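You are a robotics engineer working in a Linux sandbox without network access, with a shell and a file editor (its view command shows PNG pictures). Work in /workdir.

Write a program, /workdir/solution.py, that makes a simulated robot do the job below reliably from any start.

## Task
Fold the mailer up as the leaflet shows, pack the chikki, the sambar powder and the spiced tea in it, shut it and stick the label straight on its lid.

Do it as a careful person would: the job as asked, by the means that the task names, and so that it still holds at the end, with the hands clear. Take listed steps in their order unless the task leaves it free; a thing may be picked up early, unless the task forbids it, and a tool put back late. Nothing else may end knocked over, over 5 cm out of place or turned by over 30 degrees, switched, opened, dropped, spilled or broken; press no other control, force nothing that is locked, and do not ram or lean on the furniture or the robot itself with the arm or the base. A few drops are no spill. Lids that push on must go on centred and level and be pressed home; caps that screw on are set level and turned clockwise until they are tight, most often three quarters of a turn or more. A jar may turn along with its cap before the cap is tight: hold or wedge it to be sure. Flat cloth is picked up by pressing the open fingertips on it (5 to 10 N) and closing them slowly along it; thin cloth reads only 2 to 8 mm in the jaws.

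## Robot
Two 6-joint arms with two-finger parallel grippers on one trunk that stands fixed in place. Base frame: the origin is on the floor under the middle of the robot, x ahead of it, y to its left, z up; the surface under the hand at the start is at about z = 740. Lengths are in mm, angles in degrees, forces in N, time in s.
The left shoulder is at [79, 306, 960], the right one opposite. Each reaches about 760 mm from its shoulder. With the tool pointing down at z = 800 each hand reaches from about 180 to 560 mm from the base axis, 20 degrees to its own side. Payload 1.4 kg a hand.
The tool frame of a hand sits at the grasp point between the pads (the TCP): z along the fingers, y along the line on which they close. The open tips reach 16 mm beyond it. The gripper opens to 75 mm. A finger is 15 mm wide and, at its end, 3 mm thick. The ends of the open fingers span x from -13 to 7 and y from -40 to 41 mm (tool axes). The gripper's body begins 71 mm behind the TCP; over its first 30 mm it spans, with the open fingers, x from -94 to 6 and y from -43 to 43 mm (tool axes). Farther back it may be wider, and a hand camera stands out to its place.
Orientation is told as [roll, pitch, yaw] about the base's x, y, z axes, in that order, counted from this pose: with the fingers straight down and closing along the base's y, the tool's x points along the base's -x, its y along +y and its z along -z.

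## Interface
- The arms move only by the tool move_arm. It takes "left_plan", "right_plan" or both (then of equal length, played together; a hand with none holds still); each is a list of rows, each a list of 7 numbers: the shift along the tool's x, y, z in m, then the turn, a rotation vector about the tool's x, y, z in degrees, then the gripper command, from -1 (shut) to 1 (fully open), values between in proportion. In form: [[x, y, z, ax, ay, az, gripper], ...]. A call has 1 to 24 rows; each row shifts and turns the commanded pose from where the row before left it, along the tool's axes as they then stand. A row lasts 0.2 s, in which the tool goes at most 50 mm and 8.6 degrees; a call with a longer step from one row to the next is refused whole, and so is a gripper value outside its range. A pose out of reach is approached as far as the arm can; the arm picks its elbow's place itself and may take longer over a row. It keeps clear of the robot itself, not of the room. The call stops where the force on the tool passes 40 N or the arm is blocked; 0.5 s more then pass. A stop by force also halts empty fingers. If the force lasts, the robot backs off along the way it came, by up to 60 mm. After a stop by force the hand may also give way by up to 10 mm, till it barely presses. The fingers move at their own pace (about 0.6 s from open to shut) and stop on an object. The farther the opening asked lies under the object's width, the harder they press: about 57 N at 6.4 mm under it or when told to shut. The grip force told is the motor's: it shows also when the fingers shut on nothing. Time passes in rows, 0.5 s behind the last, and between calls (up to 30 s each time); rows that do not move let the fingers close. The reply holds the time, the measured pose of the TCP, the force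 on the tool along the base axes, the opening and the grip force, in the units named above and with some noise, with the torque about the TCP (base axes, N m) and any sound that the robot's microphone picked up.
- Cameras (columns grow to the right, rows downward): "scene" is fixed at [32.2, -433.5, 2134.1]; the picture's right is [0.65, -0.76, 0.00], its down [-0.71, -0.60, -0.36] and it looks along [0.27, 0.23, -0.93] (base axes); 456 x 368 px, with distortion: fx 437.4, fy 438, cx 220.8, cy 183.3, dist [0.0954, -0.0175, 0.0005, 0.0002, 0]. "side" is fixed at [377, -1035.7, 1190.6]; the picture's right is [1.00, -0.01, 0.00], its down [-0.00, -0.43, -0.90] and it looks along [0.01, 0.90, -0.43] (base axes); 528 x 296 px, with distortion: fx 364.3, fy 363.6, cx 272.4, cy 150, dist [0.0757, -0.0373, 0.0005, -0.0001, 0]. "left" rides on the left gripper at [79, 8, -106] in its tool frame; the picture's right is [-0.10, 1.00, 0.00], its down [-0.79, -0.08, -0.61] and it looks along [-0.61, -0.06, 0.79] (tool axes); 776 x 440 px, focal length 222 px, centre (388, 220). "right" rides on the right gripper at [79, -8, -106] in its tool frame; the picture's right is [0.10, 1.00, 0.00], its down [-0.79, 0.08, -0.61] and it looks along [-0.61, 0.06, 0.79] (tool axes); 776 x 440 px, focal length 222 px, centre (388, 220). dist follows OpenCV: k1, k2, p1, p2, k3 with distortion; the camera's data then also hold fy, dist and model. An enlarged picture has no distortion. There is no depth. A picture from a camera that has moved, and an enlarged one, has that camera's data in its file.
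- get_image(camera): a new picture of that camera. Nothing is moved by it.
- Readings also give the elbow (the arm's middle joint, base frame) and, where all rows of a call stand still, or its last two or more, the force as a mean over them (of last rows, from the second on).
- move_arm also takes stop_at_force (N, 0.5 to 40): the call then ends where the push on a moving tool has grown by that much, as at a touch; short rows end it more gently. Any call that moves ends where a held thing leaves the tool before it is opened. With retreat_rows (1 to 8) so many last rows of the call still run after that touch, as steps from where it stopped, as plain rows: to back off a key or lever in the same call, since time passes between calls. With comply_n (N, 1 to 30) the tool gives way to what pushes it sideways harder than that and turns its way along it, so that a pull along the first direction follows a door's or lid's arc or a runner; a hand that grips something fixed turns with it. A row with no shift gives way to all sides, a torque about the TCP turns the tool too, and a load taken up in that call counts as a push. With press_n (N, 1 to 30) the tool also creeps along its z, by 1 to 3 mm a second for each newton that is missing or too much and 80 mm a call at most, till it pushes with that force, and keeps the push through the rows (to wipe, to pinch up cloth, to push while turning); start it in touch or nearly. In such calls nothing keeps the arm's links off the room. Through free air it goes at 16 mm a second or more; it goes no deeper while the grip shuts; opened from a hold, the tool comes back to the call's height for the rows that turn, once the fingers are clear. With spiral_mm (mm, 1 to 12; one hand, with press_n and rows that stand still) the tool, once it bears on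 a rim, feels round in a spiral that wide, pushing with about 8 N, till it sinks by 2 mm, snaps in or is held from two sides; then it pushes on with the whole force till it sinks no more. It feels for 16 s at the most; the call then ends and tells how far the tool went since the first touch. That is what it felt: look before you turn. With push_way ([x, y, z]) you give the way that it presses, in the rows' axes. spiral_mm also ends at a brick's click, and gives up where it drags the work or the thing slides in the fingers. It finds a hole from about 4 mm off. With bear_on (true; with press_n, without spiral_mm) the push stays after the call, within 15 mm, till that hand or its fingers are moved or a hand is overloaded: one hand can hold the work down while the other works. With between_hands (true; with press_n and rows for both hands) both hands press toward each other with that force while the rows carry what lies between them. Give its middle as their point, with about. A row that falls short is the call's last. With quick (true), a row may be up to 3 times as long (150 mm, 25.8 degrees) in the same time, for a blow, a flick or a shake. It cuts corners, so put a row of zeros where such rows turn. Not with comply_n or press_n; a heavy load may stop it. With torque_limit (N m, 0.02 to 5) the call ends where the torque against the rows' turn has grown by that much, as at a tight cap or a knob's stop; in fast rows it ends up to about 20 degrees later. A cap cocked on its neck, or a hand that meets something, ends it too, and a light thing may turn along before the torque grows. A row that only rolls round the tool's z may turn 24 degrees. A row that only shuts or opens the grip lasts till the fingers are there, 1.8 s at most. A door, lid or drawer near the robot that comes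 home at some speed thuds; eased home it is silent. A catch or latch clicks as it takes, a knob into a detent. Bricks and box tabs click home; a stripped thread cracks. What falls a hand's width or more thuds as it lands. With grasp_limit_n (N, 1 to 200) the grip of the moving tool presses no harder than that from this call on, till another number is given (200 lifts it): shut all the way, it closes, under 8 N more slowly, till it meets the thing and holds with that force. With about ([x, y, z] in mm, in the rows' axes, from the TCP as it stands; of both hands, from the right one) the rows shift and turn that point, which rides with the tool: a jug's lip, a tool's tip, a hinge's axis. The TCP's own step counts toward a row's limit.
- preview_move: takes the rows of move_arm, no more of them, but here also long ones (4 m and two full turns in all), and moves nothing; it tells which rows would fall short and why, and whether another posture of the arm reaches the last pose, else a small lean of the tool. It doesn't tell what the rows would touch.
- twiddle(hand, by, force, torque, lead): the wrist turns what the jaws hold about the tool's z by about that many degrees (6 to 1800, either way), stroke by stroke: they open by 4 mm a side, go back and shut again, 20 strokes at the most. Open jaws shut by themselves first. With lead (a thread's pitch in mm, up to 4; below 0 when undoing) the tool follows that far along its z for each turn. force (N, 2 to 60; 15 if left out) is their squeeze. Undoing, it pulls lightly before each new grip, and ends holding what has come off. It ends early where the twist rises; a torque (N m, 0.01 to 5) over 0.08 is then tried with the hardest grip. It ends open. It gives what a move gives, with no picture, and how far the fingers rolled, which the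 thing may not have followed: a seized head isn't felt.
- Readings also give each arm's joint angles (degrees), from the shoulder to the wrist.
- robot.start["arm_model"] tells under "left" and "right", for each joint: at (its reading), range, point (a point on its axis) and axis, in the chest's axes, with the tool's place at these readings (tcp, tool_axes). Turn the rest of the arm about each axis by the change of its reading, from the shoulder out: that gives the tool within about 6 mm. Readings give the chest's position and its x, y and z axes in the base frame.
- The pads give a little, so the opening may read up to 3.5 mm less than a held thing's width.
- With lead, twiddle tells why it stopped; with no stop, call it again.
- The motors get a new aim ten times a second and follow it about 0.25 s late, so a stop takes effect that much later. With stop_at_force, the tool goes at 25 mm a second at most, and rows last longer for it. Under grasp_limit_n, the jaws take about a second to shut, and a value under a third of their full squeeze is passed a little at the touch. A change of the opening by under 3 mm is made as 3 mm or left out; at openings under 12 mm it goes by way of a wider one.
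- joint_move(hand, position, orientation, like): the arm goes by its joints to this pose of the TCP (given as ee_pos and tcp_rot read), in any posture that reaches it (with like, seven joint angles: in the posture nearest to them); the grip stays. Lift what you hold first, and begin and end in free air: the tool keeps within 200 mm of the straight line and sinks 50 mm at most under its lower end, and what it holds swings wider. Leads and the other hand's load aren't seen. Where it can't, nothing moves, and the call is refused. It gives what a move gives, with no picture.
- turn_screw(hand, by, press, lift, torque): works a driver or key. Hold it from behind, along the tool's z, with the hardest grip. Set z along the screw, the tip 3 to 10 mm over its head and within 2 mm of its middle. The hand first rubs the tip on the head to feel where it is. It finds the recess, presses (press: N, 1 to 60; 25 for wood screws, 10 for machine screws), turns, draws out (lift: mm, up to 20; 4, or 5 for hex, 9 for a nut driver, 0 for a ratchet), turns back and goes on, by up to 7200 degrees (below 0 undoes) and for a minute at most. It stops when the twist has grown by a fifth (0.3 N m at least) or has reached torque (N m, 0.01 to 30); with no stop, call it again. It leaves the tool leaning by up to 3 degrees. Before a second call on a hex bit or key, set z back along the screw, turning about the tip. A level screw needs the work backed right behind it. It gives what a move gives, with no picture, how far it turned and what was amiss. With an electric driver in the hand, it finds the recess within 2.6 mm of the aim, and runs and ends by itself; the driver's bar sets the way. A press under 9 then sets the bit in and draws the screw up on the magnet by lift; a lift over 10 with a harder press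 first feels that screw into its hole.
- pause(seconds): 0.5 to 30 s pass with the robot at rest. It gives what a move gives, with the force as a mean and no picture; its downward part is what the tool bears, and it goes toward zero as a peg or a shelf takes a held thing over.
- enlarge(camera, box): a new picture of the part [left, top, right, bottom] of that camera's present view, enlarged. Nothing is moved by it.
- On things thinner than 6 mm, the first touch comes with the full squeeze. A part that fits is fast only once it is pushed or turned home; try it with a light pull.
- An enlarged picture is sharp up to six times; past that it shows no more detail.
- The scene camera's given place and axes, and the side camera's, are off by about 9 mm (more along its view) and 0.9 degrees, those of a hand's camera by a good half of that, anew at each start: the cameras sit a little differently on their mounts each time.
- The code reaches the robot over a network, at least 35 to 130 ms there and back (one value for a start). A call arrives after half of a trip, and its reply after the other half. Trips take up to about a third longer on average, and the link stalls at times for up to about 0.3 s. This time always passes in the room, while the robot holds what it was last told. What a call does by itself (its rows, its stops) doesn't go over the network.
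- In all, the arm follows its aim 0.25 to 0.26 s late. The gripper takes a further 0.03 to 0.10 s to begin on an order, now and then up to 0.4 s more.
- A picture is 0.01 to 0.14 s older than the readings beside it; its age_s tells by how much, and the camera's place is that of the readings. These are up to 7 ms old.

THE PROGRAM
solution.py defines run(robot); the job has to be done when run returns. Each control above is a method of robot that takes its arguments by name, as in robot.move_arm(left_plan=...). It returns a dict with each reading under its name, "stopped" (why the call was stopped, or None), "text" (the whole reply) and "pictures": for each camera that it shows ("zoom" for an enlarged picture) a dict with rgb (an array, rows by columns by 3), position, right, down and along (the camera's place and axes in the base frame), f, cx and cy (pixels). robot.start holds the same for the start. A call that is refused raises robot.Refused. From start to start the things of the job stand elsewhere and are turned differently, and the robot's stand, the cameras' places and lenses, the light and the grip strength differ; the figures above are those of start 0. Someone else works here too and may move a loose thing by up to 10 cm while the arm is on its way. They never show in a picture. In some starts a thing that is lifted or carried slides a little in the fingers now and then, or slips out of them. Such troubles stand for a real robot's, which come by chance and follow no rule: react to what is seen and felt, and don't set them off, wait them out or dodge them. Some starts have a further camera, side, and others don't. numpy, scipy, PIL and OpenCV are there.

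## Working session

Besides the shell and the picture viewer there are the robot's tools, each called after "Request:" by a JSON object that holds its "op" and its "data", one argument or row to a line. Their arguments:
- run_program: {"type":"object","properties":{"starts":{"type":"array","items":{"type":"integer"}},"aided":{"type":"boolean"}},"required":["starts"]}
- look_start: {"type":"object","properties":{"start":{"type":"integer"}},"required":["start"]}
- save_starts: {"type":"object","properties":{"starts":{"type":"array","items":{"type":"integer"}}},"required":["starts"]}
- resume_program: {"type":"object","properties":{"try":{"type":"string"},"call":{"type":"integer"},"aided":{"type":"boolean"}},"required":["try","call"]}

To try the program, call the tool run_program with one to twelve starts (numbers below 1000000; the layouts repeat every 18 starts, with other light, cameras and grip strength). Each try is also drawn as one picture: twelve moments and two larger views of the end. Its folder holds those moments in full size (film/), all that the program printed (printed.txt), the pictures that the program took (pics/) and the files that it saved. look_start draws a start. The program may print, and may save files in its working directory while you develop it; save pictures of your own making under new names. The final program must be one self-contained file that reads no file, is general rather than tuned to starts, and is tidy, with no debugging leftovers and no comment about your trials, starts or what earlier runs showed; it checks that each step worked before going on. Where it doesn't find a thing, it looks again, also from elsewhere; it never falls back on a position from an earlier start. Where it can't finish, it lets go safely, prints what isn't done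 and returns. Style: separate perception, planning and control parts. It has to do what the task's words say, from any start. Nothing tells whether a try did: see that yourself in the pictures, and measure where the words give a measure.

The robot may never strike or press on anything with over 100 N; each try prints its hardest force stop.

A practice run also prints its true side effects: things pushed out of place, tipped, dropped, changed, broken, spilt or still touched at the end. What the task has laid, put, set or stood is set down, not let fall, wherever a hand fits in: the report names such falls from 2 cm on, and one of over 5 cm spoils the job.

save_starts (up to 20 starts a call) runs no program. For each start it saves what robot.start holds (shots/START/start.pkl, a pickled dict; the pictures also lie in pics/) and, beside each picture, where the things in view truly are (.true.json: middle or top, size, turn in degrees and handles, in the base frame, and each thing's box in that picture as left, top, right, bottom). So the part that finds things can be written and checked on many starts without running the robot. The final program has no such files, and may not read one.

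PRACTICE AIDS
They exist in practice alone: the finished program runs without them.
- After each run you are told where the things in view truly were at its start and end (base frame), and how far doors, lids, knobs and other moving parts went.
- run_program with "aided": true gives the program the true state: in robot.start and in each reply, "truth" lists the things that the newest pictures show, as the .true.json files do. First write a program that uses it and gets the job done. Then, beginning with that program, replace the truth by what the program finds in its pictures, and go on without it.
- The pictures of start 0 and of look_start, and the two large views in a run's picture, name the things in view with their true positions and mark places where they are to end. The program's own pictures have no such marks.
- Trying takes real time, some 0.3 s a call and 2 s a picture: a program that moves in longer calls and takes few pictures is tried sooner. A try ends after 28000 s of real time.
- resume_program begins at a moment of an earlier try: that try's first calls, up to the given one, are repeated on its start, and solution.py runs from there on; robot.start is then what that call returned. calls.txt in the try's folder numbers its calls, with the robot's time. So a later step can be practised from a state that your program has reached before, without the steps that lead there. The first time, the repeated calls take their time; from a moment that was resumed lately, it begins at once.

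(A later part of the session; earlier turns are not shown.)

```bash
cd /workdir && cat dev/ops.py
```

```text
def moved(shift=6,turn=1.5,**k): B.loosen(shift,turn)
def expect(d):
    for k,(v,s) in d.items(): B.expect(k,v,s)
    fix()
class Track:
    def __init__(s,h): s.h,s.off=h,np.zeros(3)
    def __call__(s,*aims,tag=None,gain=0.8,**k):
        h=s.h; why=go(h,*[a.moved(s.off) for a in aims],**k)
        e=apply(inverse(M)@h.tcp,aims[-1].on)-aims[-1].place; s.off=(s.off-gain*e).clip(-30,30); s.e=e
        if tag is not None: P('#%d'%RB.n,tag,h.name[0],'err',e,'rot',turn_of((inverse(M)@h.tcp)[:3,:3]@aims[-1].rotation.T),'off',s.off,'F',h.force@M[:3,:3],'g%.1f'%h.gap,tr())
        return why
def shove(goal,N=3):
    G=inverse(M)@goal; A={};C={}
    for h in m.hands:
        s=-h.sign; e=1 if apply(G,(s*155,0,0))[1]<0 else -1
        C[h]=Aim((s*156,e*64,0),stance(90+90*h.sign,s*5),0,(0,0,16)); A[h]=C[h].moved((s*12,e*12,0))
        swing(h,A[h].moved((0,0,50)))
    both(*[[A[h].moved((0,0,8)),A[h].moved((0,0,0)),A[h].but(push=(0,0,-N))] for h in m.hands],step=10)
    n=int(np.linalg.norm(G[:3,3])/10+abs(turn_of(G[:3,:3])[2])/4)+1
    ways=[]
    for h in m.hands:
        w=[A[h]]+[C[h].into(blend(np.eye(4),G,i/n)) for i in range(n+1)]
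        d=[unit(b.place-a.place) for a,b in zip(w,w[1:])]; d.append(d[-1])
        ways.append([a.but(push=vec(0,0,-N)+0.5*N*e) for a,e in zip(w,d)])
    both(*ways)
    both(*[[w[-1].but(push=(0,0,0)).moved((0,0,3)),w[-1].but(push=(0,0,0)).moved((0,0,70))] for w in ways])
    B.assume([0,1,3],[*goal[:2,3],heading(goal[:,0])],[10,10,3]); fix(); look(L,'shoved')
def clamp(h,name,along,width,inset,flip,press=19,top=40,lim=14,hold=2,lat=6):
    p=PANELS[name]; parent=np.eye(4); span=width-inset
    R0=rot(p.axis*-3)@tool((0,0,-1),-p.out*flip); A0=p.crease+p.axis*along+p.out*inset+EZ*1.5
    def aim(th,g,cmd,force,dz=0,on=1,lat=0):
        a=Aim(A0,rot(p.axis*th)@R0,cmd,(0,flip*g/2,16)); o=vec(0,flip*g/2*on,16)
        return a.but(on=o,place=apply(a.tcp,o),push=-EZ*force-p.out*lat).moved((0,0,dz))
    g=min(span+7,75); tip=lambda s:apply(inverse(M)@h.tcp,(0,s*flip*h.gap/2,16)); gf=lambda:'g%.1f/%.0f'%(h.gap,m.reply[h.name+'_grip_force'])
    swing(h,aim(0,g,g,0,30)); look(h,'clamp',quiet=True); T=Track(h); T(aim(0,g,g,0,10),gain=0.7); T.off[2]=0
    T(aim(0,g,g,0,0),aim(0,g,g,6,0,0),aim(0,g,g,press,0,0.55),step=4,gain=0)
    c=span-14; o=['A%.1f,z%.1f'%((tip(1)-p.crease)@p.out,tip(1)[2])]
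    m.play({h:[aim(0,span,c,press,0,0.6).moved(T.off).into(M)]*6},grasp_limit_n=lim)
    o+=[gf(),'B%.1f,z%.1f'%((tip(-1)-p.crease)@p.out-width,tip(-1)[2])]; sp=h.gap
    why=go(h,aim(0,sp,c,press,0,0.8,lat=lat),*[aim(t,sp,c,press,lat=lat) for t in np.linspace(0,top,int(top/3)+2)[1:]],ok=True); o+=[gf(),tr()]
    wait(hold); r=0.5*(top-10)+9; gg=min(h.gap+10,75)
    go(h,aim(r,sp,c,press,lat=lat/2),aim(r,sp,gg,press*.7),aim(r,sp,gg,6),aim(r,sp,gg,0,8),aim(0,sp,gg,0,60),step=20,turn=6,ok=True,grasp_limit_n=200)
    P(short(name),h.name[0],*o); moved(); r=0.42*(top-7); expect({name:(r*0.7,7)})
    if name=='back': expect({'base':(r*0.7,8)})
    m.resync(h); look(h,'clamped')
def hold(h,x,y,N=17,lean=40,gap=75):
    s=-h.sign; a=Aim((x,y,3),stance(90-90*s,s*lean),gap,(7,0,16))
    swing(h,a.moved((0,0,30))); go(h,a.moved((0,0,10))); go(h,a.moved((0,0,0)),a.but(push=(0,0,-N)),step=4)
def unhold(h,up=40):
    a=here(h).but(push=(0,0,0)); go(h,a.moved((0,0,2)),a.moved((0,0,6)),a.moved(EZ*6-a.rotation[:,2]*up))
def crease_len(name): return {'front':190,'back':190,'lid':174,'flap':165}.get(name) or {'front ear':58,'back ear':58,'wing':106,'outer':120,'top':113,'inner':112}[name[0]]
def moment(th,L): return np.sign(th)*2.2*L*np.radians(min(abs(th),0.343*abs(th)+7))
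def pad_aim(name,along,width,Rt,flip,gaps,ang=None):
    """pad of finger on side -flip pushes the edge, then its tip the face"""
    p=PANELS[name]; parent=placed(p.parent,ang or ANG); Rp=parent[:3,:3].T@Rt; k=2.2*crease_len(name)*np.pi/180
    def at_(th,over,H=0,load=1,out=0,dz=0):
        gap=gaps(th) if callable(gaps) else gaps
        Bn=p.bend(th); d=Bn[:3,:3]@p.out; n=Bn[:3,2]; edge=apply(Bn,p.crease+p.axis*along+p.out*width-EZ*1.5)
        z=Rp[:,2]; z2=unit(z-p.axis*(z@p.axis))
        if z2@n<0: tip=edge+z*over/(z@z2); rad=width
        else: tip=edge-d*over; rad=width-over
        f=n*load*k*(0.343*th+7)/rad-d*H
        return Aim(tip+p.out*out+EZ*dz,Rp,gap,(5,-flip*gap/2,16),f).into(parent)
    return at_
def face(name,spot,way,flip,gap,ang,off=0):
    """fingertips at spot (flat blank), pointing along heading `way` in the panel's plane"""
    Rt=tool((cosd(way),sind(way),0),EZ*flip)
    return Aim((*spot,1.5+off),Rt,gap,(0,0,16)).into(placed(name,ang))
def wing_aim(s,spot):
    nm=('wing',s)
    def a(back,lid,fold,lam,gap=0,load=1,axial=4,out=0,off=0):
        ang={'back':back,'lid':lid,nm:fold}; way=90+s*(90+lam)
        r=face(nm,(s*spot[0]-out*cosd(way),spot[1]-out*sind(way)),way,s,gap,ang,off)
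        Bk=placed('back',ang)[:3,:3]; V=(moment(back,190)-moment(lid,174))/62.7+0.4
        return r.but(push=load*(V*Bk[:,2]-axial*Bk[:,1]))
    return a
def deep_hold(h,x,N=16,lean=22):
    s=-h.sign; Rt=stance(90-90*s,s*lean)
    def a(y,z,g,n=0): return Aim((x+s*z*sind(lean)/cosd(lean),y,3+z),Rt,g,(7,0,16),(0,0,-n))
    swing(h,a(-45,115,75)); go(h,a(-45,40,75),step=30); go(h,a(-50,8,75),a(-52,0,75,3),step=8)
    go(h,a(-57,0,30,3),a(-59,0,0,3),a(-59,0,0,3),a(-59,0,0,3),a(-59,0,0,N),step=15,tag='deep'); moved(); expect({'base':(0,1)}); return a
def deep_off(h):
    x=here(h).but(push=(0,0,0)); go(h,x,x.but(gap=25).moved((0,0,1)),x.but(gap=25).moved((0,0,3)),x.but(gap=25).moved(-x.rotation[:,2]*90),ok=True)
def push_front(top=146):
    hold(L,-20,85,17,40)
    Rt=stance(0,30,10); flip=1 if Rt[1,1]>0 else -1
    a=pad_aim('front',-15,62.3,Rt,flip,lambda t:np.interp(t,(45,100),(75,25))); th=ANG['front']; ov=62*sind(th)
    swing(R,a(th,ov,0,0,14,40)); moved(3,1); look(R,'front'); T=Track(R)
    T(a(th,ov,0,0,12,10)); T(a(th,ov,0,0,12,0),a(th,ov,0,0,12,0).but(push=(0,0,-2)),step=5,gain=0)
    T(a(th,ov,3,0,0,0).but(push=(0,3,-2)),a(th,ov,5,0.3),step=4,tag='edge',gain=0)
    H=lambda t:np.interp(t,(10,30,60,90),(6,4,1,0)); O=lambda t:np.interp(t,(50,90),(ov,18))
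    ts=[th,30,50,70,90,108,124,136,top,top]
    for t0,t1 in zip(ts,ts[1:]):
        T(*[a(t,O(t),H(t)) for t in np.linspace(t0,t1,5)[1:]],tag=t1,gain=0.6)
    expect({'front':(top,5),('front ear',1):(-25,10),('front ear',-1):(-25,10)}); look(R,'over'); wait(5); show(R)
    go(R,*[a(t,18,0,(t-90)/(top-90)).moved(T.off*(t-90)/(top-90)) for t in np.linspace(top,90,5)],a(80,18,0,0),a(80,18,0,0,0,50))
    expect({'front':(87,5),('front ear',1):(-12,8),('front ear',-1):(-12,8)}); unhold(L); look(R,'front done')
def raise_back(h,top=148):
    s=-h.sign; nm=('wing',s); a=wing_aim(s,(105,170)); o=other(h); fold=35
    def ready(lam):
        b,l,w=ANG['back'],ANG['lid'],ANG[nm]; Lid=placed('lid',ANG)
        return b,l,a(b,l,fold,lam,32,0).moved(-Lid[:3,2]*(fold-w)/5.5),Lid[:3,:3]@vec(s*cosd(lam),sind(lam),0)*55
    b,l,x,out=ready(10); swing(h,x.moved(out+EZ*10),keep=True); B.loosen(0,0,[0,1,4,3]+[1]*13); look(h,'wing'); b,l,x,out=ready(10); T=Track(h)
    T(x.moved(out*0.8)); T(x,tag='in'); T(*[a(b,l,fold,10,0,0)]*3,tag='shut',gain=0); st=dict(bias=0,now=(b,l,fold))
    def to(p,lam,load=1,gain=0.7,n=5):
        T(*[a(*q,lam,0,load) for q in np.linspace(st['now'],p,n)[1:]],gain=0); st['now']=p
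        x=a(*p,lam); got=inverse(M)@h.tcp; dphi=turn_of(got[:3,:3]@x.rotation.T)[0]; Bk=placed('back',{'back':p[0]}); Ld=placed('lid',{'back':p[0],'lid':p[1]})
        felt=p[0]+np.degrees((T.e-Ld[:3,2]*np.radians(dphi)*48)@Bk[:3,2]/62.7); phi=p[0]+p[1]+dphi
        expect({'back':(felt+st['bias'],8),'lid':(phi-felt-st['bias'],10),nm:(p[2],5),'base':(1,3),'front':(ANG['front'],3)}); moved(1.5,0.7)
        i,j=B.index('back'),B.index('lid'); B.observe(lambda:vec(B.values[i]+B.values[j]),vec(phi),3.0,[i,j])
        if look(o,str(np.round(p)),quiet=True)>0.45: st['bias']=ANG['back']-felt
        miss=p[0]-ANG['back']; T.off=T.off+gain*Bk[:3,2]*np.radians(miss)*62.7
        P('#%d'%RB.n,np.round(p),'felt %.0f phi %.0f seen %.0f %.0f'%(felt,phi,ANG['back'],ANG['lid']),'e',T.e,'off',T.off,'F',h.force@M[:3,:3],tr()); return miss
    for p in ((50,-8),(80,-15),(100,-20),(112,-25)): to((*p,fold),10)
    wait(2); T.off*=0.3; to((66,-13,fold),10,0.2,0); T.off*=0
    b,l=ANG['back']-2,ANG['lid']; T(*[a(b,l,fold,10,14,0)]*2,*[a(b,l,fold,t,14,0) for t in (15,20,26,32,32)],gain=0,tag='regrip'); T(*[a(b,l,fold,32,0,0)]*3,gain=0,tag='shut'); st['now']=(b,l,fold)
    for p in ((100,-32),(122,-44),(138,-51),(top,-55)): miss=to((*p,30),32)
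    for i in range(3):
        if abs(miss)<2: break
        miss=to((top,-55,30),32,n=4)
    zoom('side',(0,30,60),90); wait(5); off=T.off; end=(88,-29,5)
    go(h,*[a(*p[:3],32,0,p[3]).moved(off*p[3]) for p in np.linspace((top,-55,30,1),(*end,0),8)[1:]],tag='return')
    go(h,a(*end,32,30,0),a(*end,32,30,0),a(*end,32,30,0,out=50),tag='off',ok=True)
    moved(3,1); expect({'back':(end[0],6),'lid':(end[1],8),nm:(10,8)}); look(h,'passed')
def touching(a,n):
    """the same aim, with the closed fingertips' foremost point along n at the place"""
    d=n@a.rotation; b=hand_balls(a.gap)[:8]; w=np.exp(b@d/1.5); c=w@b/w.sum()
    return a.but(on=c+d*((b@d).max()+1.8-c@d))
def poke(name,spot,ang,force=0,off=0,side=1):
    """fingertips on a panel's outer (side 1) or inner face, pushing along its normal"""
    Fr=placed(name,{**ANG,**ang}); n=Fr[:3,2]*side
    return Aim(apply(Fr,(*spot,1.5-1.5*side))-n*off,FINGERS_DOWN,0,(0,0,14),n*force),n
def plan_pokes(h,pokes,tag='',rots=STANCES):
    """pokes: (name, spot, angles, force, off)"""
    made=[poke(*p) for p in pokes]
    aims=plan(h,[(a.moved(-n*4),rots,p[2],[p[0]],12) for (a,n),p in zip(made,pokes)],tag=tag)
    return [touching(a.but(rotation=b.rotation),n) for (a,n),b in zip(made,aims)]
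def ear_grip(name,psi,flip,ang,gap=0,r=39,z=34,out=0):
    p=PANELS[name]; s,e=p.out[0],np.sign(p.crease[1]); d=vec(-s*sind(psi),-e*cosd(psi),0)
    return Aim(vec(p.crease[0]+s*r,e*(59+z),1.5)-d*out,tool(d,EZ*flip),gap,(0,0,16)).into(placed(name,{**ANG,**ang}))
def best_of(h,options,tag='',arm=True):
    """options: {key: [(aim, angles, touched, working)]}"""
    keys=list(options); least=np.full(len(keys),9.0)
    for i,(a,an,t,w) in enumerate(options[keys[0]]):
        T=np.array([options[k][i][0].into(M).tcp for k in keys]); q,mar=h.errors.reading_for(T)
        e=np.min([mar/14,*room(h,{**ANG,**an},t,arm).eases(arm_balls(h.errors,q,a.gap),w).values()],0); least=np.minimum(least,e)
    k=keys[least.argmax()]; P('best',tag,h.name[0],k,'%.2f'%least.max(),*[score(h,a,{**ANG,**an},t,w,arm) for a,an,t,w in options[k]]); return k
def ear(h,name,top=146):
    w=PANELS[name].parent; w0=min(ANG[w],84); th=ANG[name]; tilt=8*(w=='back'); ts=np.linspace(th+12,top,7); rest=0.657*(top-10.6)
    def opts(psi,flip):
        first={name:th+12,w:ANG[w]+tilt*0}
        return [(ear_grip(name,psi,flip,first,20,out=o),{},[name],100) for o in (35,0)]+[(ear_grip(name,psi,flip,{name:t,w:w0},3),{name:t,w:w0},[name],100) for t in ts[1:]]
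    psi,flip=best_of(h,{(psi,flip):opts(psi,flip) for psi in range(-10,61,5) for flip in SIDES},short(name),False)
    s=-h.sign; steady(other(h),[(-s*140,y) for y in (-40,0,40)],[x[0] for x in opts(psi,flip)[::2]+opts(psi,flip)[-1:]])
    def start(out,gap=20):
        a=ear_grip(name,psi,flip,{name:ANG[name]+12},gap,out=out); b=ear_grip(name,psi,flip,{},gap,out=out); return a.moved(ear_grip(name,psi,flip,{}).place-ear_grip(name,psi,flip,{name:ANG[name]+12}).place)
    swing(h,start(50),keep=True); look(h,'ear',quiet=True); T=Track(h); T(start(35)); T(start(0),tag='at',step=20,gain=0.5)
    g=lambda t,gap=0,out=0:ear_grip(name,psi,flip,{name:t,w:w0},gap,out=out)
    T(*[start(0,0)]*3,gain=0,tag='shut')
    for a,b in ((ts[0],ts[2]),(ts[2],ts[4]),(ts[4],ts[6])): T(*[g(t) for t in np.linspace(a,b,9)[1:]],gain=0,tag=round(b),turn=7); P('   tq',m.reply[h.name+'_ft_torque'])
    lag=-turn_of((inverse(M)@h.tcp)[:3,:3]@g(top).rotation.T)@placed(w,{w:w0})[:3,:3]@PANELS[name].axis
    T(*[g(top+lag)]*6,gain=0,tag='lag %.1f'%lag); wait(4); show(h); P('   tq',m.reply[h.name+'_ft_torque'])
    T(*[g(t) for t in np.linspace(top,rest,9)[1:]],gain=0,turn=7,tag='back'); P('   tq',m.reply[h.name+'_ft_torque'])
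    go(h,g(rest,20),g(rest,20),g(rest,20),g(rest,20,50),ok=True); expect({name:(rest,8)}); moved(2,1); look(h,'ear done')
def steady(h,spots,sweep,N=17,angles=({},),z=3,touched=['table','base',('outer',1),('outer',-1)]):
    """press the blank down with hand h, clear of the other hand's aims"""
    o=other(h); swept=np.array([balls(o,a) for a in sweep])
    if h.aim.push.any():
        if arm_gap(h.balls(),swept)>18 and min(abs(here(h).place[0]-x) for x,y in spots)<20: return
        unhold(h)
    best=None; rots=M[:3,:3]@STANCES[STANCES[:,2,2]<-0.6]
    for x,y in spots:
        a=Aim((x,y,z+4),FINGERS_DOWN,0,(0,0,14)).into(M); e=9
        for i,an in enumerate(angles):
            q,ee=rate_stances(h.errors,a,rots,Room(M,{**ANG,**an},BLOCKS,swept if i==0 else None,touched),12); e=np.minimum(e,ee)
        v=np.minimum(e,1.5)-0.5*(1+rots[:,2,2])-0.1*(q[:,5]/100)**2
        if best is None or v.max()>best[0]: best=v.max(),(x,y),M[:3,:3].T@rots[v.argmax()]
    a=touching(Aim((*best[1],z),best[2],0),-EZ); P('steady',h.name[0],'%.2f'%best[0],best[1],desc(a.rotation))
    swing(h,a.moved(-a.rotation[:,2]*35))
    if z>10: look(h,'steady',quiet=True)
    T=Track(h); T(a.moved((0,0,8))); T(a,a.but(push=(0,0,-N)),step=4,gain=0,tag='steady' if z>10 else None)
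def strip(s,outer,rel,first=0): return {('outer',s):outer,('top',s):(rel-first)/2,('inner',s):(rel+first)/2}
def side_tool(s,lean,pitch,yaw=0): return rot(EZ*yaw)@rot(EY*s*lean)@rot(EX*pitch)@stance(-90)
def raise_side(h,s,hold=True):
    nm=('inner',s); names=[nm,('outer',s),('top',s),'table']; y=-s   # finger on tool side y*flip is the outer one
    def grip(ang,pitch,gap=0,out=0,y0=0):
        al=sum(ang.values()); Rt=side_tool(s,90-al,pitch)
        return Aim(apply(placed(nm,ang),(s*(217+out),y0,1.5)),Rt,gap,(0,0,16))
    def scoop(pitch,x,z=1,gap=30,lean=52):
        Rt=side_tool(s,lean,pitch); k=np.sign(Rt[0,1]*s); return Aim((s*x,0,z),Rt,gap,(0,k*(gap/2+3),16))
    way=[strip(s,12,28,14),strip(s,30,24,14),strip(s,60,20,14),strip(s,90,18,14)]
    def opts(pitch): return [(scoop(pitch,245,4),{},names,30),(scoop(pitch,220,4),{},names,30)]+[(grip(a,pitch,3),a,names,30) for a in way]
    pitch=best_of(h,{p:opts(p) for p in range(-20,25,5)},'raise',False)
    if hold: steady(other(h),[(-s*x,yy) for x in (10,40) for yy in (-15,15)],[o[0] for o in opts(pitch)[2:]]+[roll_aim(s,a,l,10) for a,l in ((150,25),(270,0))],angles=[{},strip(s,90,90)])
    swing(h,scoop(pitch,255,40),keep=True); look(h,'scoop'); T=Track(h); T(scoop(pitch,245,10)); T(scoop(pitch,242,2),gain=0.6)
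    T(scoop(pitch,228,1),scoop(pitch,218,2).but(push=(-s*1,0,0)),step=6,gain=0)
    a=grip(way[0],pitch); T(*[scoop(pitch,218,2).toward(a,t) for t in (.25,.5,.75,1,1,1)],gain=0,tag='shut')
< truncated lines 198-388 >
...],step=5,gain=0.6,tag=p); last=p
        if p[0]==58: T(A(*p),gain=0.6,tag='again'); zoom('side',(0,-30,90),50)
    a=A(*last); k=np.sign(a.rotation[1,1]); top=apply(a.tcp,(0,k*a.gap/2,16)); d=(top-vec(0,59,64.2))@placed('lid',{'back':90,'lid':last[0]})[:3,1]; P('along',d); zoom('side',(0,-30,90),50)
    def press(l,along,N): return Aim(apply(placed('lid',{'back':90,'lid':l}),(x,121.7+along,0)),a.rotation,75,(0,k*37.5,16),(0,0,-N))
    T.off[:2]*=0.3; T(press(last[0],d,2),gain=0,tag='free'); T(press(80,85,3),gain=0.5,tag=80); T(press(90,90,4),press(90,90,9),gain=0,step=4,tag='home'); sound(); wait(4); show(h); zoom('side',(0,-30,70),50)
    go(h,press(90,90,0),press(90,90,0).moved((0,0,70))); unhold(other(h)); expect({'lid':(86,6),'flap':(90,3)}); look(h,'shut'); wait(10); zoom('side',(0,0,70),60); show(h)
def wing_press(s,l,N=0,off=0,down=0,tilt=66,ahead=8,lead=-15):
    Ld=placed('lid',{'back':90,'lid':l}); Rt=rot(Ld[:3,1]*-s*5)@rot(EX*(0.8*l+lead))@rot(EY*s*tilt)@stance(-90)
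    a=touching(Aim(apply(Ld,(s*(88.5+off),121.7+85,1.5+ahead)),Rt,0),-s*EX); a=a.but(on=a.on*(0,1,1)+(-0.5,0,0))
    arm=85*Ld[:3,1]; M_=np.interp(l,(0,5,50),(0,200,400))*(N>0)
    return a.but(push=-s*EX*N+Ld[:3,2]*M_/85/2-Ld[:3,1]*down)
def wings_in(end=52,N=9):
    A=lambda h,l,*a,**k:wing_press(-h.sign,l,*a,**k)
    for h in m.hands:
        if h.aim.push.any(): unhold(h)
    for h in m.hands:
        P(*[score(h,a,{**ANG,'lid':l,('wing',1):90,('wing',-1):90},['flap','lid',('wing',-h.sign)],30,False) for l in (0,20,35,end) for a in [A(h,l)]])
        swing(h,A(h,ANG['lid'],off=45),keep=True); look(h,'wing',quiet=True)
    l0=ANG['lid']; Ts=[Track(h) for h in m.hands]
    tracks(Ts,[[A(h,l0,off=16)] for h in m.hands],0.8)
    tracks(Ts,[[A(h,l0,off=7),A(h,l0,2,4),A(h,l0,N*0.6)] for h in m.hands],0.5,'touch',step=5)
    tracks(Ts,[[A(h,l0,N),A(h,l0,N,down=1.5)] for h in m.hands],0.3,'pressed',step=5)
    for a,b in ((l0,14),(14,32),(32,end)):
        tracks(Ts,[[A(h,l,N,down=np.interp(l,(20,50),(1.5,0.5))) for l in np.linspace(a,b,5)[1:]] for h in m.hands],0.5,b,step=5)
    wait(3); zoom('side',(0,0,90),70)
    for T in Ts: T.off*=0.3
    tracks(Ts,[[A(h,end-4,N*0.6),A(h,end-6,0,0),A(h,end-6,0,40)] for h in m.hands],0,'off')
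    expect({'lid':(end-12,12),('wing',1):(88,1),('wing',-1):(88,1)}); moved(4,1.5); look(R,'wings in')
    if TANG['wing',1]<80: raise Halt('wings')
def wing_roll(s,w,l,k,d=41,along=72,off=0,load=1,gap=None,KW=170):
    lam,psi,cam=k; ang={**ANG,'lid':l,('wing',s):w}; Ld=placed('lid',ang); Wg=placed(('wing',s),ang); Q=Ld[:3,:3]
    tip=apply(Wg,(s*(87+d),121.7+along,-off)); Rt=Q@tool((-s*cosd(lam)*cosd(psi),-sind(lam),-cosd(lam)*sind(psi)),EZ*cam*s); f=np.sign(Rt[:,1]@Q[:,2])
    if gap is None: gap=min(75,((tip-apply(Ld,(0,180,0)))@Q[:,2])/abs(Rt[:,1]@Q[:,2])+np.interp(w,(90,120,138),(75,14,0)))
    F=Wg[:3,2]*KW*np.radians(min(max(w,0),0.365*w+6.7))/d*load; F=F-Q[:,2]*(F@Q[:,2])*np.interp(w,(115,138),(0,1))
    return Aim(tip,Rt,gap,(np.interp(w,(20,60),(0,4)),f*(gap/2+np.interp(w,(0,40,70,120),(6,3.5,3,0))),16),F)
def roll_wing(h,top=156):
    s=-h.sign; nm=('wing',s); l0=ANG['lid']; w0=ANG[nm]; ws=[w for w in (20,45,70,90,110,125,140) if w>w0+5]+[top]; lid=lambda w:l0+np.interp(w,(0,45,90,125),(0,5,2,0))
    O={k:[(wing_roll(s,w0,l0,k,off=14,load=0),{},[nm,'lid'],45)]+[(wing_roll(s,w,lid(w),k,load=0),{'lid':lid(w),nm:w},[nm,'lid'],60) for w in ws] for k in itertools.product(range(10,50,5),(-20,-10,0,10,20),SIDES)}
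    k=best_of(h,O,'roll wing',False)
    steady(other(h),[(x,y) for x in (0,-s*15) for y in (-15,0)],[o[0] for o in O[k][::2]+O[k][-1:]],15,[{},{nm:90},{nm:top}],25,['base'])
    first=lambda out:wing_roll(s,ANG[nm],ANG['lid'],k,off=12,load=0).moved((s*out,0,0))
    swing(h,first(35),keep=True); look(h,'wing'); l0=ANG['lid']; T=Track(h); T(first(0)); last=ANG[nm]
    for w in ws:
        T(*[wing_roll(s,t,lid(t),k) for t in np.linspace(last,w,4)[1:]],gain=0.6,step=8,tag=w); last=w
    T(wing_roll(s,top,lid(top),k),gain=0.6,tag='again'); expect({nm:(top,6)}); look(h,'squeezed'); wait(3); zoom('side',(0,40,110),70); show(h)
    a=wing_roll(s,120,l0,k,load=0,gap=60); go(h,wing_roll(s,135,l0,k,load=0.5).moved(T.off/2),a,wing_roll(s,88,l0,k,load=0),wing_roll(s,88,l0,k,load=0).moved((s*50,0,20)),step=15)
    expect({nm:(90,6)}); moved(2,1); look(h,'wing done')
def top_hold(h,sweep,angles,N=15):
    s=-h.sign; steady(h,[(x,y) for x in (0,s*15) for y in (-15,0)],sweep,N,angles,25,['base'])
def flap_roll(F,l,k,r=43,off=0,load=1,gap=None):
    x,tau,psi,cam=k; ang={**ANG,'lid':l,'flap':F}; Ld=placed('lid',ang); Fl=placed('flap',ang); Q=Ld[:3,:3]; tau=tau*np.interp(F,(120,170),(1,0.3))
    tip=apply(Fl,(x,236.6+r,-off)); Rt=Q@tool((-sind(psi),-cosd(psi)*cosd(tau),-cosd(psi)*sind(tau)),EZ*cam); f=np.sign(Rt[:,1]@Q[:,2])
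    if gap is None: gap=min(75,((tip-apply(Ld,(0,180,0)))@Q[:,2])/abs(Rt[:,1]@Q[:,2])+np.interp(F,(90,115,135),(75,14,0)))
    N=Fl[:3,2]*290*np.clip((F-ANG['flap'])/52,0,1)/r*load; N=N-Q[:,2]*(N@Q[:,2])*np.interp(F,(115,135),(0,1))
    return Aim(tip,Rt,gap,(0,f*(gap/2+np.interp(F,(70,130),(2.5,0))),16),N)
def roll_flap(h,top=178,hold=10):
    s=-h.sign; l0=ANG['lid']; F0=ANG['flap']; Fs=[85,100,115,130,145,160,top]
    O={k:[(flap_roll(F0,l0,k,off=14,load=0),{},['flap','lid'],45)]+[(flap_roll(F,l0,k,load=0),{'flap':F},['flap','lid'],70) for F in Fs] for k in itertools.product((0,s*15),(0,10),(0,s*10,s*20),SIDES)}
    k=best_of(h,O,'roll flap',False)
    top_hold(other(h),[o[0] for o in O[k]],[{},{'flap':90},{'flap':130}])
    first=lambda off:flap_roll(ANG['flap'],ANG['lid'],k,off=off,load=0)
    swing(h,first(35),keep=True); look(h,'flap'); l0=ANG['lid']; T=Track(h); T(first(10)); last=ANG['flap']
    for F in Fs:
        T(*[flap_roll(t,l0,k) for t in np.linspace(last,F,4)[1:]],gain=0.5,step=8,tag=F); last=F
    T(*[flap_roll(top,l0,k).but(gap=0,place=apply(flap_roll(top,l0,k).tcp,(0,0,16)),on=(0,0,16))]*4,gain=0,tag='shut'); wait(hold); zoom('side',(0,40,130),70); show(h)
    go(h,*[flap_roll(F,l0,k,load=0).moved(T.off/2) for F in (170,150,130)],flap_roll(110,l0,k,load=0),flap_roll(95,l0,k,load=0),flap_roll(95,l0,k,load=0,off=50),step=15)
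    expect({'flap':(103,6)}); moved(2,1); look(h,'flap done'); wait(5); show(h)
def lid_aim(l,k,along=None,F=None,r=36,load=1,off=0,gap=75):
    x,psi,cam=k; ang={'back':90,'lid':l,'flap':F or 90}; Ld=placed('lid',ang); n=Ld[:3,2]
    Rt=rot(EX*np.interp(l,(0,30,70,90),(3,15,15,0)))@rot(EY*psi)@stance(cam); f=np.sign(Rt[1,1]); across=f*Rt[:,1]; push=np.zeros(3)
    if F is None: tip=apply(Ld,(x,121.7+along,-off))
    else:
        Fl=placed('flap',ang); p=apply(Fl,(x,236.6+r,0)); gap=((apply(Ld,(0,180,0))-p)@n)/(across@n); tip=p+across*gap; along=(tip-vec(0,59,64.2))@Ld[:3,1]; push=Fl[:3,2]*max(F-ANG['flap'],0)*4.3/r
    return Aim(tip,Rt,gap,(0,f*(gap/2+np.interp(l,(20,90),(0,1.5))),16),load*(push+n*np.interp(l,(0,12,90),(0,300,360))/along))
def shut(h,nudge=115):
    s=-h.sign; l0=ANG['lid']; F0=ANG['flap']
    path=lambda k:[(l,lid_aim(l,k,100)) for l in (l0,20,40)]+[(l,lid_aim(l,k,F=F,r=r)) for l,F,r in ((48,F0-8,26),(54,nudge,34),(62,nudge,36),(71,nudge-4,31))]+[(80,lid_aim(80,k,85)),(90,lid_aim(90,k,95))]
    O={k:[(a,{'lid':l},['flap','lid','front'],40) for l,a in path(k)] for k in itertools.product((0,s*15),(0,s*10,s*20),(0,180))}
    k=best_of(h,O,'shut',False); top_hold(other(h),[o[0] for o in O[k][:3]],[{},{'lid':25},{'lid':42}])
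    swing(h,lid_aim(l0,k,140,off=20,load=0),keep=True); T=Track(h); T(lid_aim(l0,k,100,off=12,load=0))
    for a,b in ((l0,20),(20,40)): T(*[lid_aim(l,k,100) for l in np.linspace(a,b,5)[1:]],gain=0.5,step=8,tag=b)
    unhold(other(h),110); show(h); park(other(h)); show(h)
    for l,a in path(k)[3:7]:
        T(a,gain=0.5,step=6,tag=l)
        if l in(62,71): zoom('side',(0,-30,90),50)
    T(lid_aim(80,k,85),gain=0.5,step=8,tag=80); T(lid_aim(90,k,95),gain=0,step=4,tag=90); sound(); T(lid_aim(90,k,95,load=2.5),gain=0,tag='home'); sound(); wait(4); show(h); zoom('side',(0,-30,70),50)
    go(h,lid_aim(90,k,95,load=0),lid_aim(90,k,95,load=0,off=70),tag='off'); wait(10); zoom('side',(0,0,70),60); show(h); expect({'lid':(TANG['lid'],6)}); moved(4,2); look(h,'shut')
def clip(l,F,k,r=43,tilt=None,load=1,off=0,wide=0,rest=66,down=0):
    """one fingertip on the flap, the other on the lid's back; tilt: of the tool toward the front"""
    x,psi,cam=k; ang={'back':90,'lid':l,'flap':F}; Ld=placed('lid',ang); Fl=placed('flap',ang); n=Ld[:3,2]
    Rt=rot(EX*(l if tilt is None else tilt))@rot(EY*psi)@stance(cam); f=np.sign(Rt[:,1]@n); across=f*Rt[:,1]
    tip=apply(Fl,(x,236.6+r,-off)); gap=min(75,((tip-apply(Ld,(0,180,0)))@n)/(across@n)+wide)
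    N=Fl[:3,2]*290*np.clip((F-rest)/(0.6*rest+11),0,1)/r; top=tip-across*gap; hinge=vec(x,59,64.2)
    lever=cross(top-hinge,n)[0]; want=np.interp(l,(0,12),(0,300))-cross(tip-hinge,N)[0]
    push=N+n*max(want/lever,0)*np.interp(wide,(0,14),(1,0))
    return Aim(tip,Rt,gap,(0,f*(gap/2+np.interp(F,(70,130),(2.5,0))),16),load*push*(1,0.15,0.8))
def shut(h,hold=8,nudge=116):
    s=-h.sign; l0=ANG['lid']; F0=ANG['flap']; L1=8
    def path(k):
        roll=[(np.interp(F,(F0,100),(l0+2,L1)),F) for F in (85,100,115,130,145,160,174)]
        w=[(l,F,clip(l,F,k,wide=np.interp(F,(85,100,115),(50,14,0)),rest=F0)) for l,F in roll]
        for l in (L1,20,32,44):
            a=clip(l,174,k); w.append((l,174,a.but(gap=0,place=apply(a.tcp,(0,0,16)),on=vec(0,0,16),push=-EZ*3)))
        return w+[(l,F,clip(l,F,k,r,t,rest=103)) for l,F,r,t in ((45,150,42,38),(48,130,40,28),(54,nudge,38,20),(62,nudge,37,17),(71,nudge-4,31,15))]+[(80,95,lid_aim(80,k,85)),(90,95,lid_aim(90,k,95))]
    O={k:[(clip(l0,F0,k,off=14,wide=50),{},['flap','lid'],45)]+[(a,{'lid':l,'flap':F},['flap','lid','front'],70) for l,F,a in path(k)] for k in itertools.product((0,-s*15),(0,s*10,s*20),(0,180))}
    k=best_of(h,O,'shut',False)
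    steady(other(h),[(-s*95.5,y) for y in (0,-20)],[o[0] for o in O[k]],15,[{'lid':l} for l in (l0,30,60,90)],66,walls(-s))
    first=lambda off:clip(ANG['lid'],ANG['flap'],k,off=off,load=0,wide=50)
    swing(h,first(35),keep=True); look(h,'flap'); l0=ANG['lid']; F0=ANG['flap']; T=Track(h); T(first(10)); w=path(k)
    for l,F,a in w[:7]: T(a,gain=0.4*(F<150),step=5,tag=F)
    T(*[w[7][2]]*3,gain=0,tag='shut'); T.off*=0.3; T(*[x[2] for x in w[8:11]],gain=0,step=5,turn=3,tag='leaned'); wait(hold); zoom('side',(0,0,110),70); show(h)
    for l,F,a in w[11:16]:
        T(a,gain=0.5,step=6,tag=(l,F))
        if l in(62,71): zoom('side',(0,-30,90),50)
    T(lid_aim(80,k,85),gain=0.5,step=8,tag=80); T(lid_aim(90,k,95),gain=0,step=4,tag=90); sound(); T(lid_aim(90,k,95,load=2.5),gain=0,tag='home'); sound(); wait(4); show(h); zoom('side',(0,-30,70),50)
    go(h,lid_aim(90,k,95,load=0),lid_aim(90,k,95,load=0,off=70),tag='off'); unhold(other(h)); wait(10); zoom('side',(0,0,70),60); show(h); expect({'lid':(TANG['lid'],6),'flap':(100,3)}); moved(4,2); look(h,'shut')
def shut(h,nudge=113):
    s=-h.sign; l0=ANG['lid']; F0=ANG['flap']
    def path(k):
        w=[(l,F,clip(l,F,k,r,t,wide=wide,rest=F0)) for l,F,r,t,wide in ((l0+3,85,43,2,40),(6,100,43,3,8),(14,104,43,5,0),(28,104,43,8,0),(42,106,43,10,0),(52,nudge,43,12,0),(58,nudge,42,12,0),(64,nudge,39,12,0),(71,nudge-4,32,12,0))]
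        return w+[(80,95,lid_aim(80,k,85,load=1.4)),(90,92,lid_aim(90,k,95,load=1.4))]
    O={k:[(clip(l0,F0,k,off=14,wide=50,tilt=5),{},['flap','lid'],45)]+[(a,{'lid':l,'flap':F},['flap','lid','front'],70) for l,F,a in path(k)] for k in itertools.product((0,-s*15),(0,s*10,s*20),(0,180))}
    k=best_of(h,O,'shut',False)
    steady(other(h),[(-s*95.5,y) for y in (0,-20)],[o[0] for o in O[k]],15,[{'lid':l} for l in (l0,30,60,90)],66,walls(-s))
    first=lambda off:clip(ANG['lid'],ANG['flap'],k,off=off,load=0,wide=50,tilt=5)
    swing(h,first(25),keep=True); look(h,'flap'); l0=ANG['lid']; F0=ANG['flap']; T=Track(h); T(first(10)); w=path(k)
    for l,F,a in w[:9]:
        T(a,gain=0.4,step=5,tag=(l,F,round(a.gap),a.push))
        if l in(58,71): zoom('side',(0,-30,90),50)
    T(w[9][2],gain=0.5,step=8,tag=80); T(w[10][2],gain=0,step=4,tag=90); sound(); T(lid_aim(90,k,95,load=3),gain=0,tag='home'); sound(); wait(4); show(h); zoom('side',(0,-30,70),50)
    go(h,lid_aim(90,k,95,load=0),lid_aim(90,k,95,load=0,off=70),tag='off'); unhold(other(h)); wait(10); zoom('side',(0,0,70),60); show(h); expect({'lid':(TANG['lid'],6),'flap':(95,3)}); moved(4,2); look(h,'shut')
def label_grip(k,gap,out=0,up=0,pitch=None):
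    """in the label's frame"""
    beta,alpha,flip=k; d=vec(-sind(beta),cosd(beta),0); spot=vec(np.interp(beta,(-45,0,45),(-16,0,16)),-33,0); Q=rot(EX*-(alpha if pitch is None else pitch))
    return Aim(spot-Q@d*out+EZ*up,Q@tool(d,EZ*flip),gap,(0,0,16))
def label(h,C):
    G=pose((10,0,66)); c=inverse(M)@C
    O={k:[(label_grip(k,26,o).into(c),{},[('thing',0)],25) for o in (30,0)]+[(label_grip(k,2,0,u).into(G),{},['lid','front','flap'],30) for u in (40,8)] for k in itertools.product(range(-60,76,15),(15,25,35,45),SIDES)}
    k=best_of(h,O,'label',False); g=lambda *a,**kw:label_grip(k,*a,**kw).into(inverse(M)@C)
    swing(h,g(26,35),keep=True); T=Track(h); T(g(26,25)); T(g(26),step=10,tag='at'); zoom('right',apply(c,(0,-20,0)),110); T(*[g(0)]*5,gain=0,tag='shut'); zoom('right',apply(c,(0,-20,0)),110); zoom('side',apply(c,(0,0,0)),44)
    for u,y in ((10,1),(25,5),(45,12),(70,12)):
        T(g(0).moved(c[:3,:3]@vec(0,y,u)),gain=0,step=5,tag=u); P(TRUE['label']); zoom('side',apply(c,(0,0,20)),44)
    zoom('right',apply(c,(0,0,70)),130); EXTRA['k']=k
    swing(other(h),Aim((-110,0,110),stance(180,-40),75)); swing(h,label_grip(k,0,0,70).into(G),keep=True); P(TRUE['label']); pic('left'); zoom('right',(0,0,110),130); zoom('side',(0,0,100),44); P(TRUE['label'])
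def lay(h):
    k=EXTRA['k']; o=other(h); G=pose((10,0,66)); al=k[1]
    def held(up,gap=0,pitch=al,out=0):
        """far end on the lid, the label arching up to the fingers"""
        reach=np.sqrt(max(78**2-up**2,0))-0.02*up
        return label_grip(k,gap,out,up,pitch).moved((0,78-reach,0)).into(G)
    pr=lambda x,y,z,N=0,gap=0:Aim((10+x,y,66+z),stance(135,-15,-15),gap,(0,0,16),(0,0,-N))
    swing(o,pr(-20,45,50,gap=75),keep=True); T=Track(h); T(held(58).moved((0,0,12))); T(held(58).moved((0,0,6)),tag='over'); pic('left'); P(TRUE['label'])
    for up in (54,45,32,20):
        T(held(up),step=4,gain=0.5,tag=up); zoom('side',(0,0,80),36); P(TRUE['label'])
    pic('left'); U=Track(o); U(pr(0,28,35)); U(pr(0,28,10)); U(pr(0,28,0),pr(0,28,0,8),step=4,gain=0,tag='press'); zoom('side',(0,0,80),36)
    T(held(12),gain=0,tag=12); T(*[held(12,12)]*4,gain=0,tag='open'); zoom('side',(0,0,80),36)
    T(held(12,12,out=10),held(12,12,out=20),step=3,gain=0,tag='out'); zoom('side',(0,0,80),36); T(held(12,12,out=50),step=6,gain=0,tag='out'); zoom('side',(0,0,80),36); P(TRUE['label'])
    U(pr(0,28,0,0),pr(0,28,50),gain=0); park(h); zoom('side',(0,0,80),36); P(TRUE['label']); pic('left')
```

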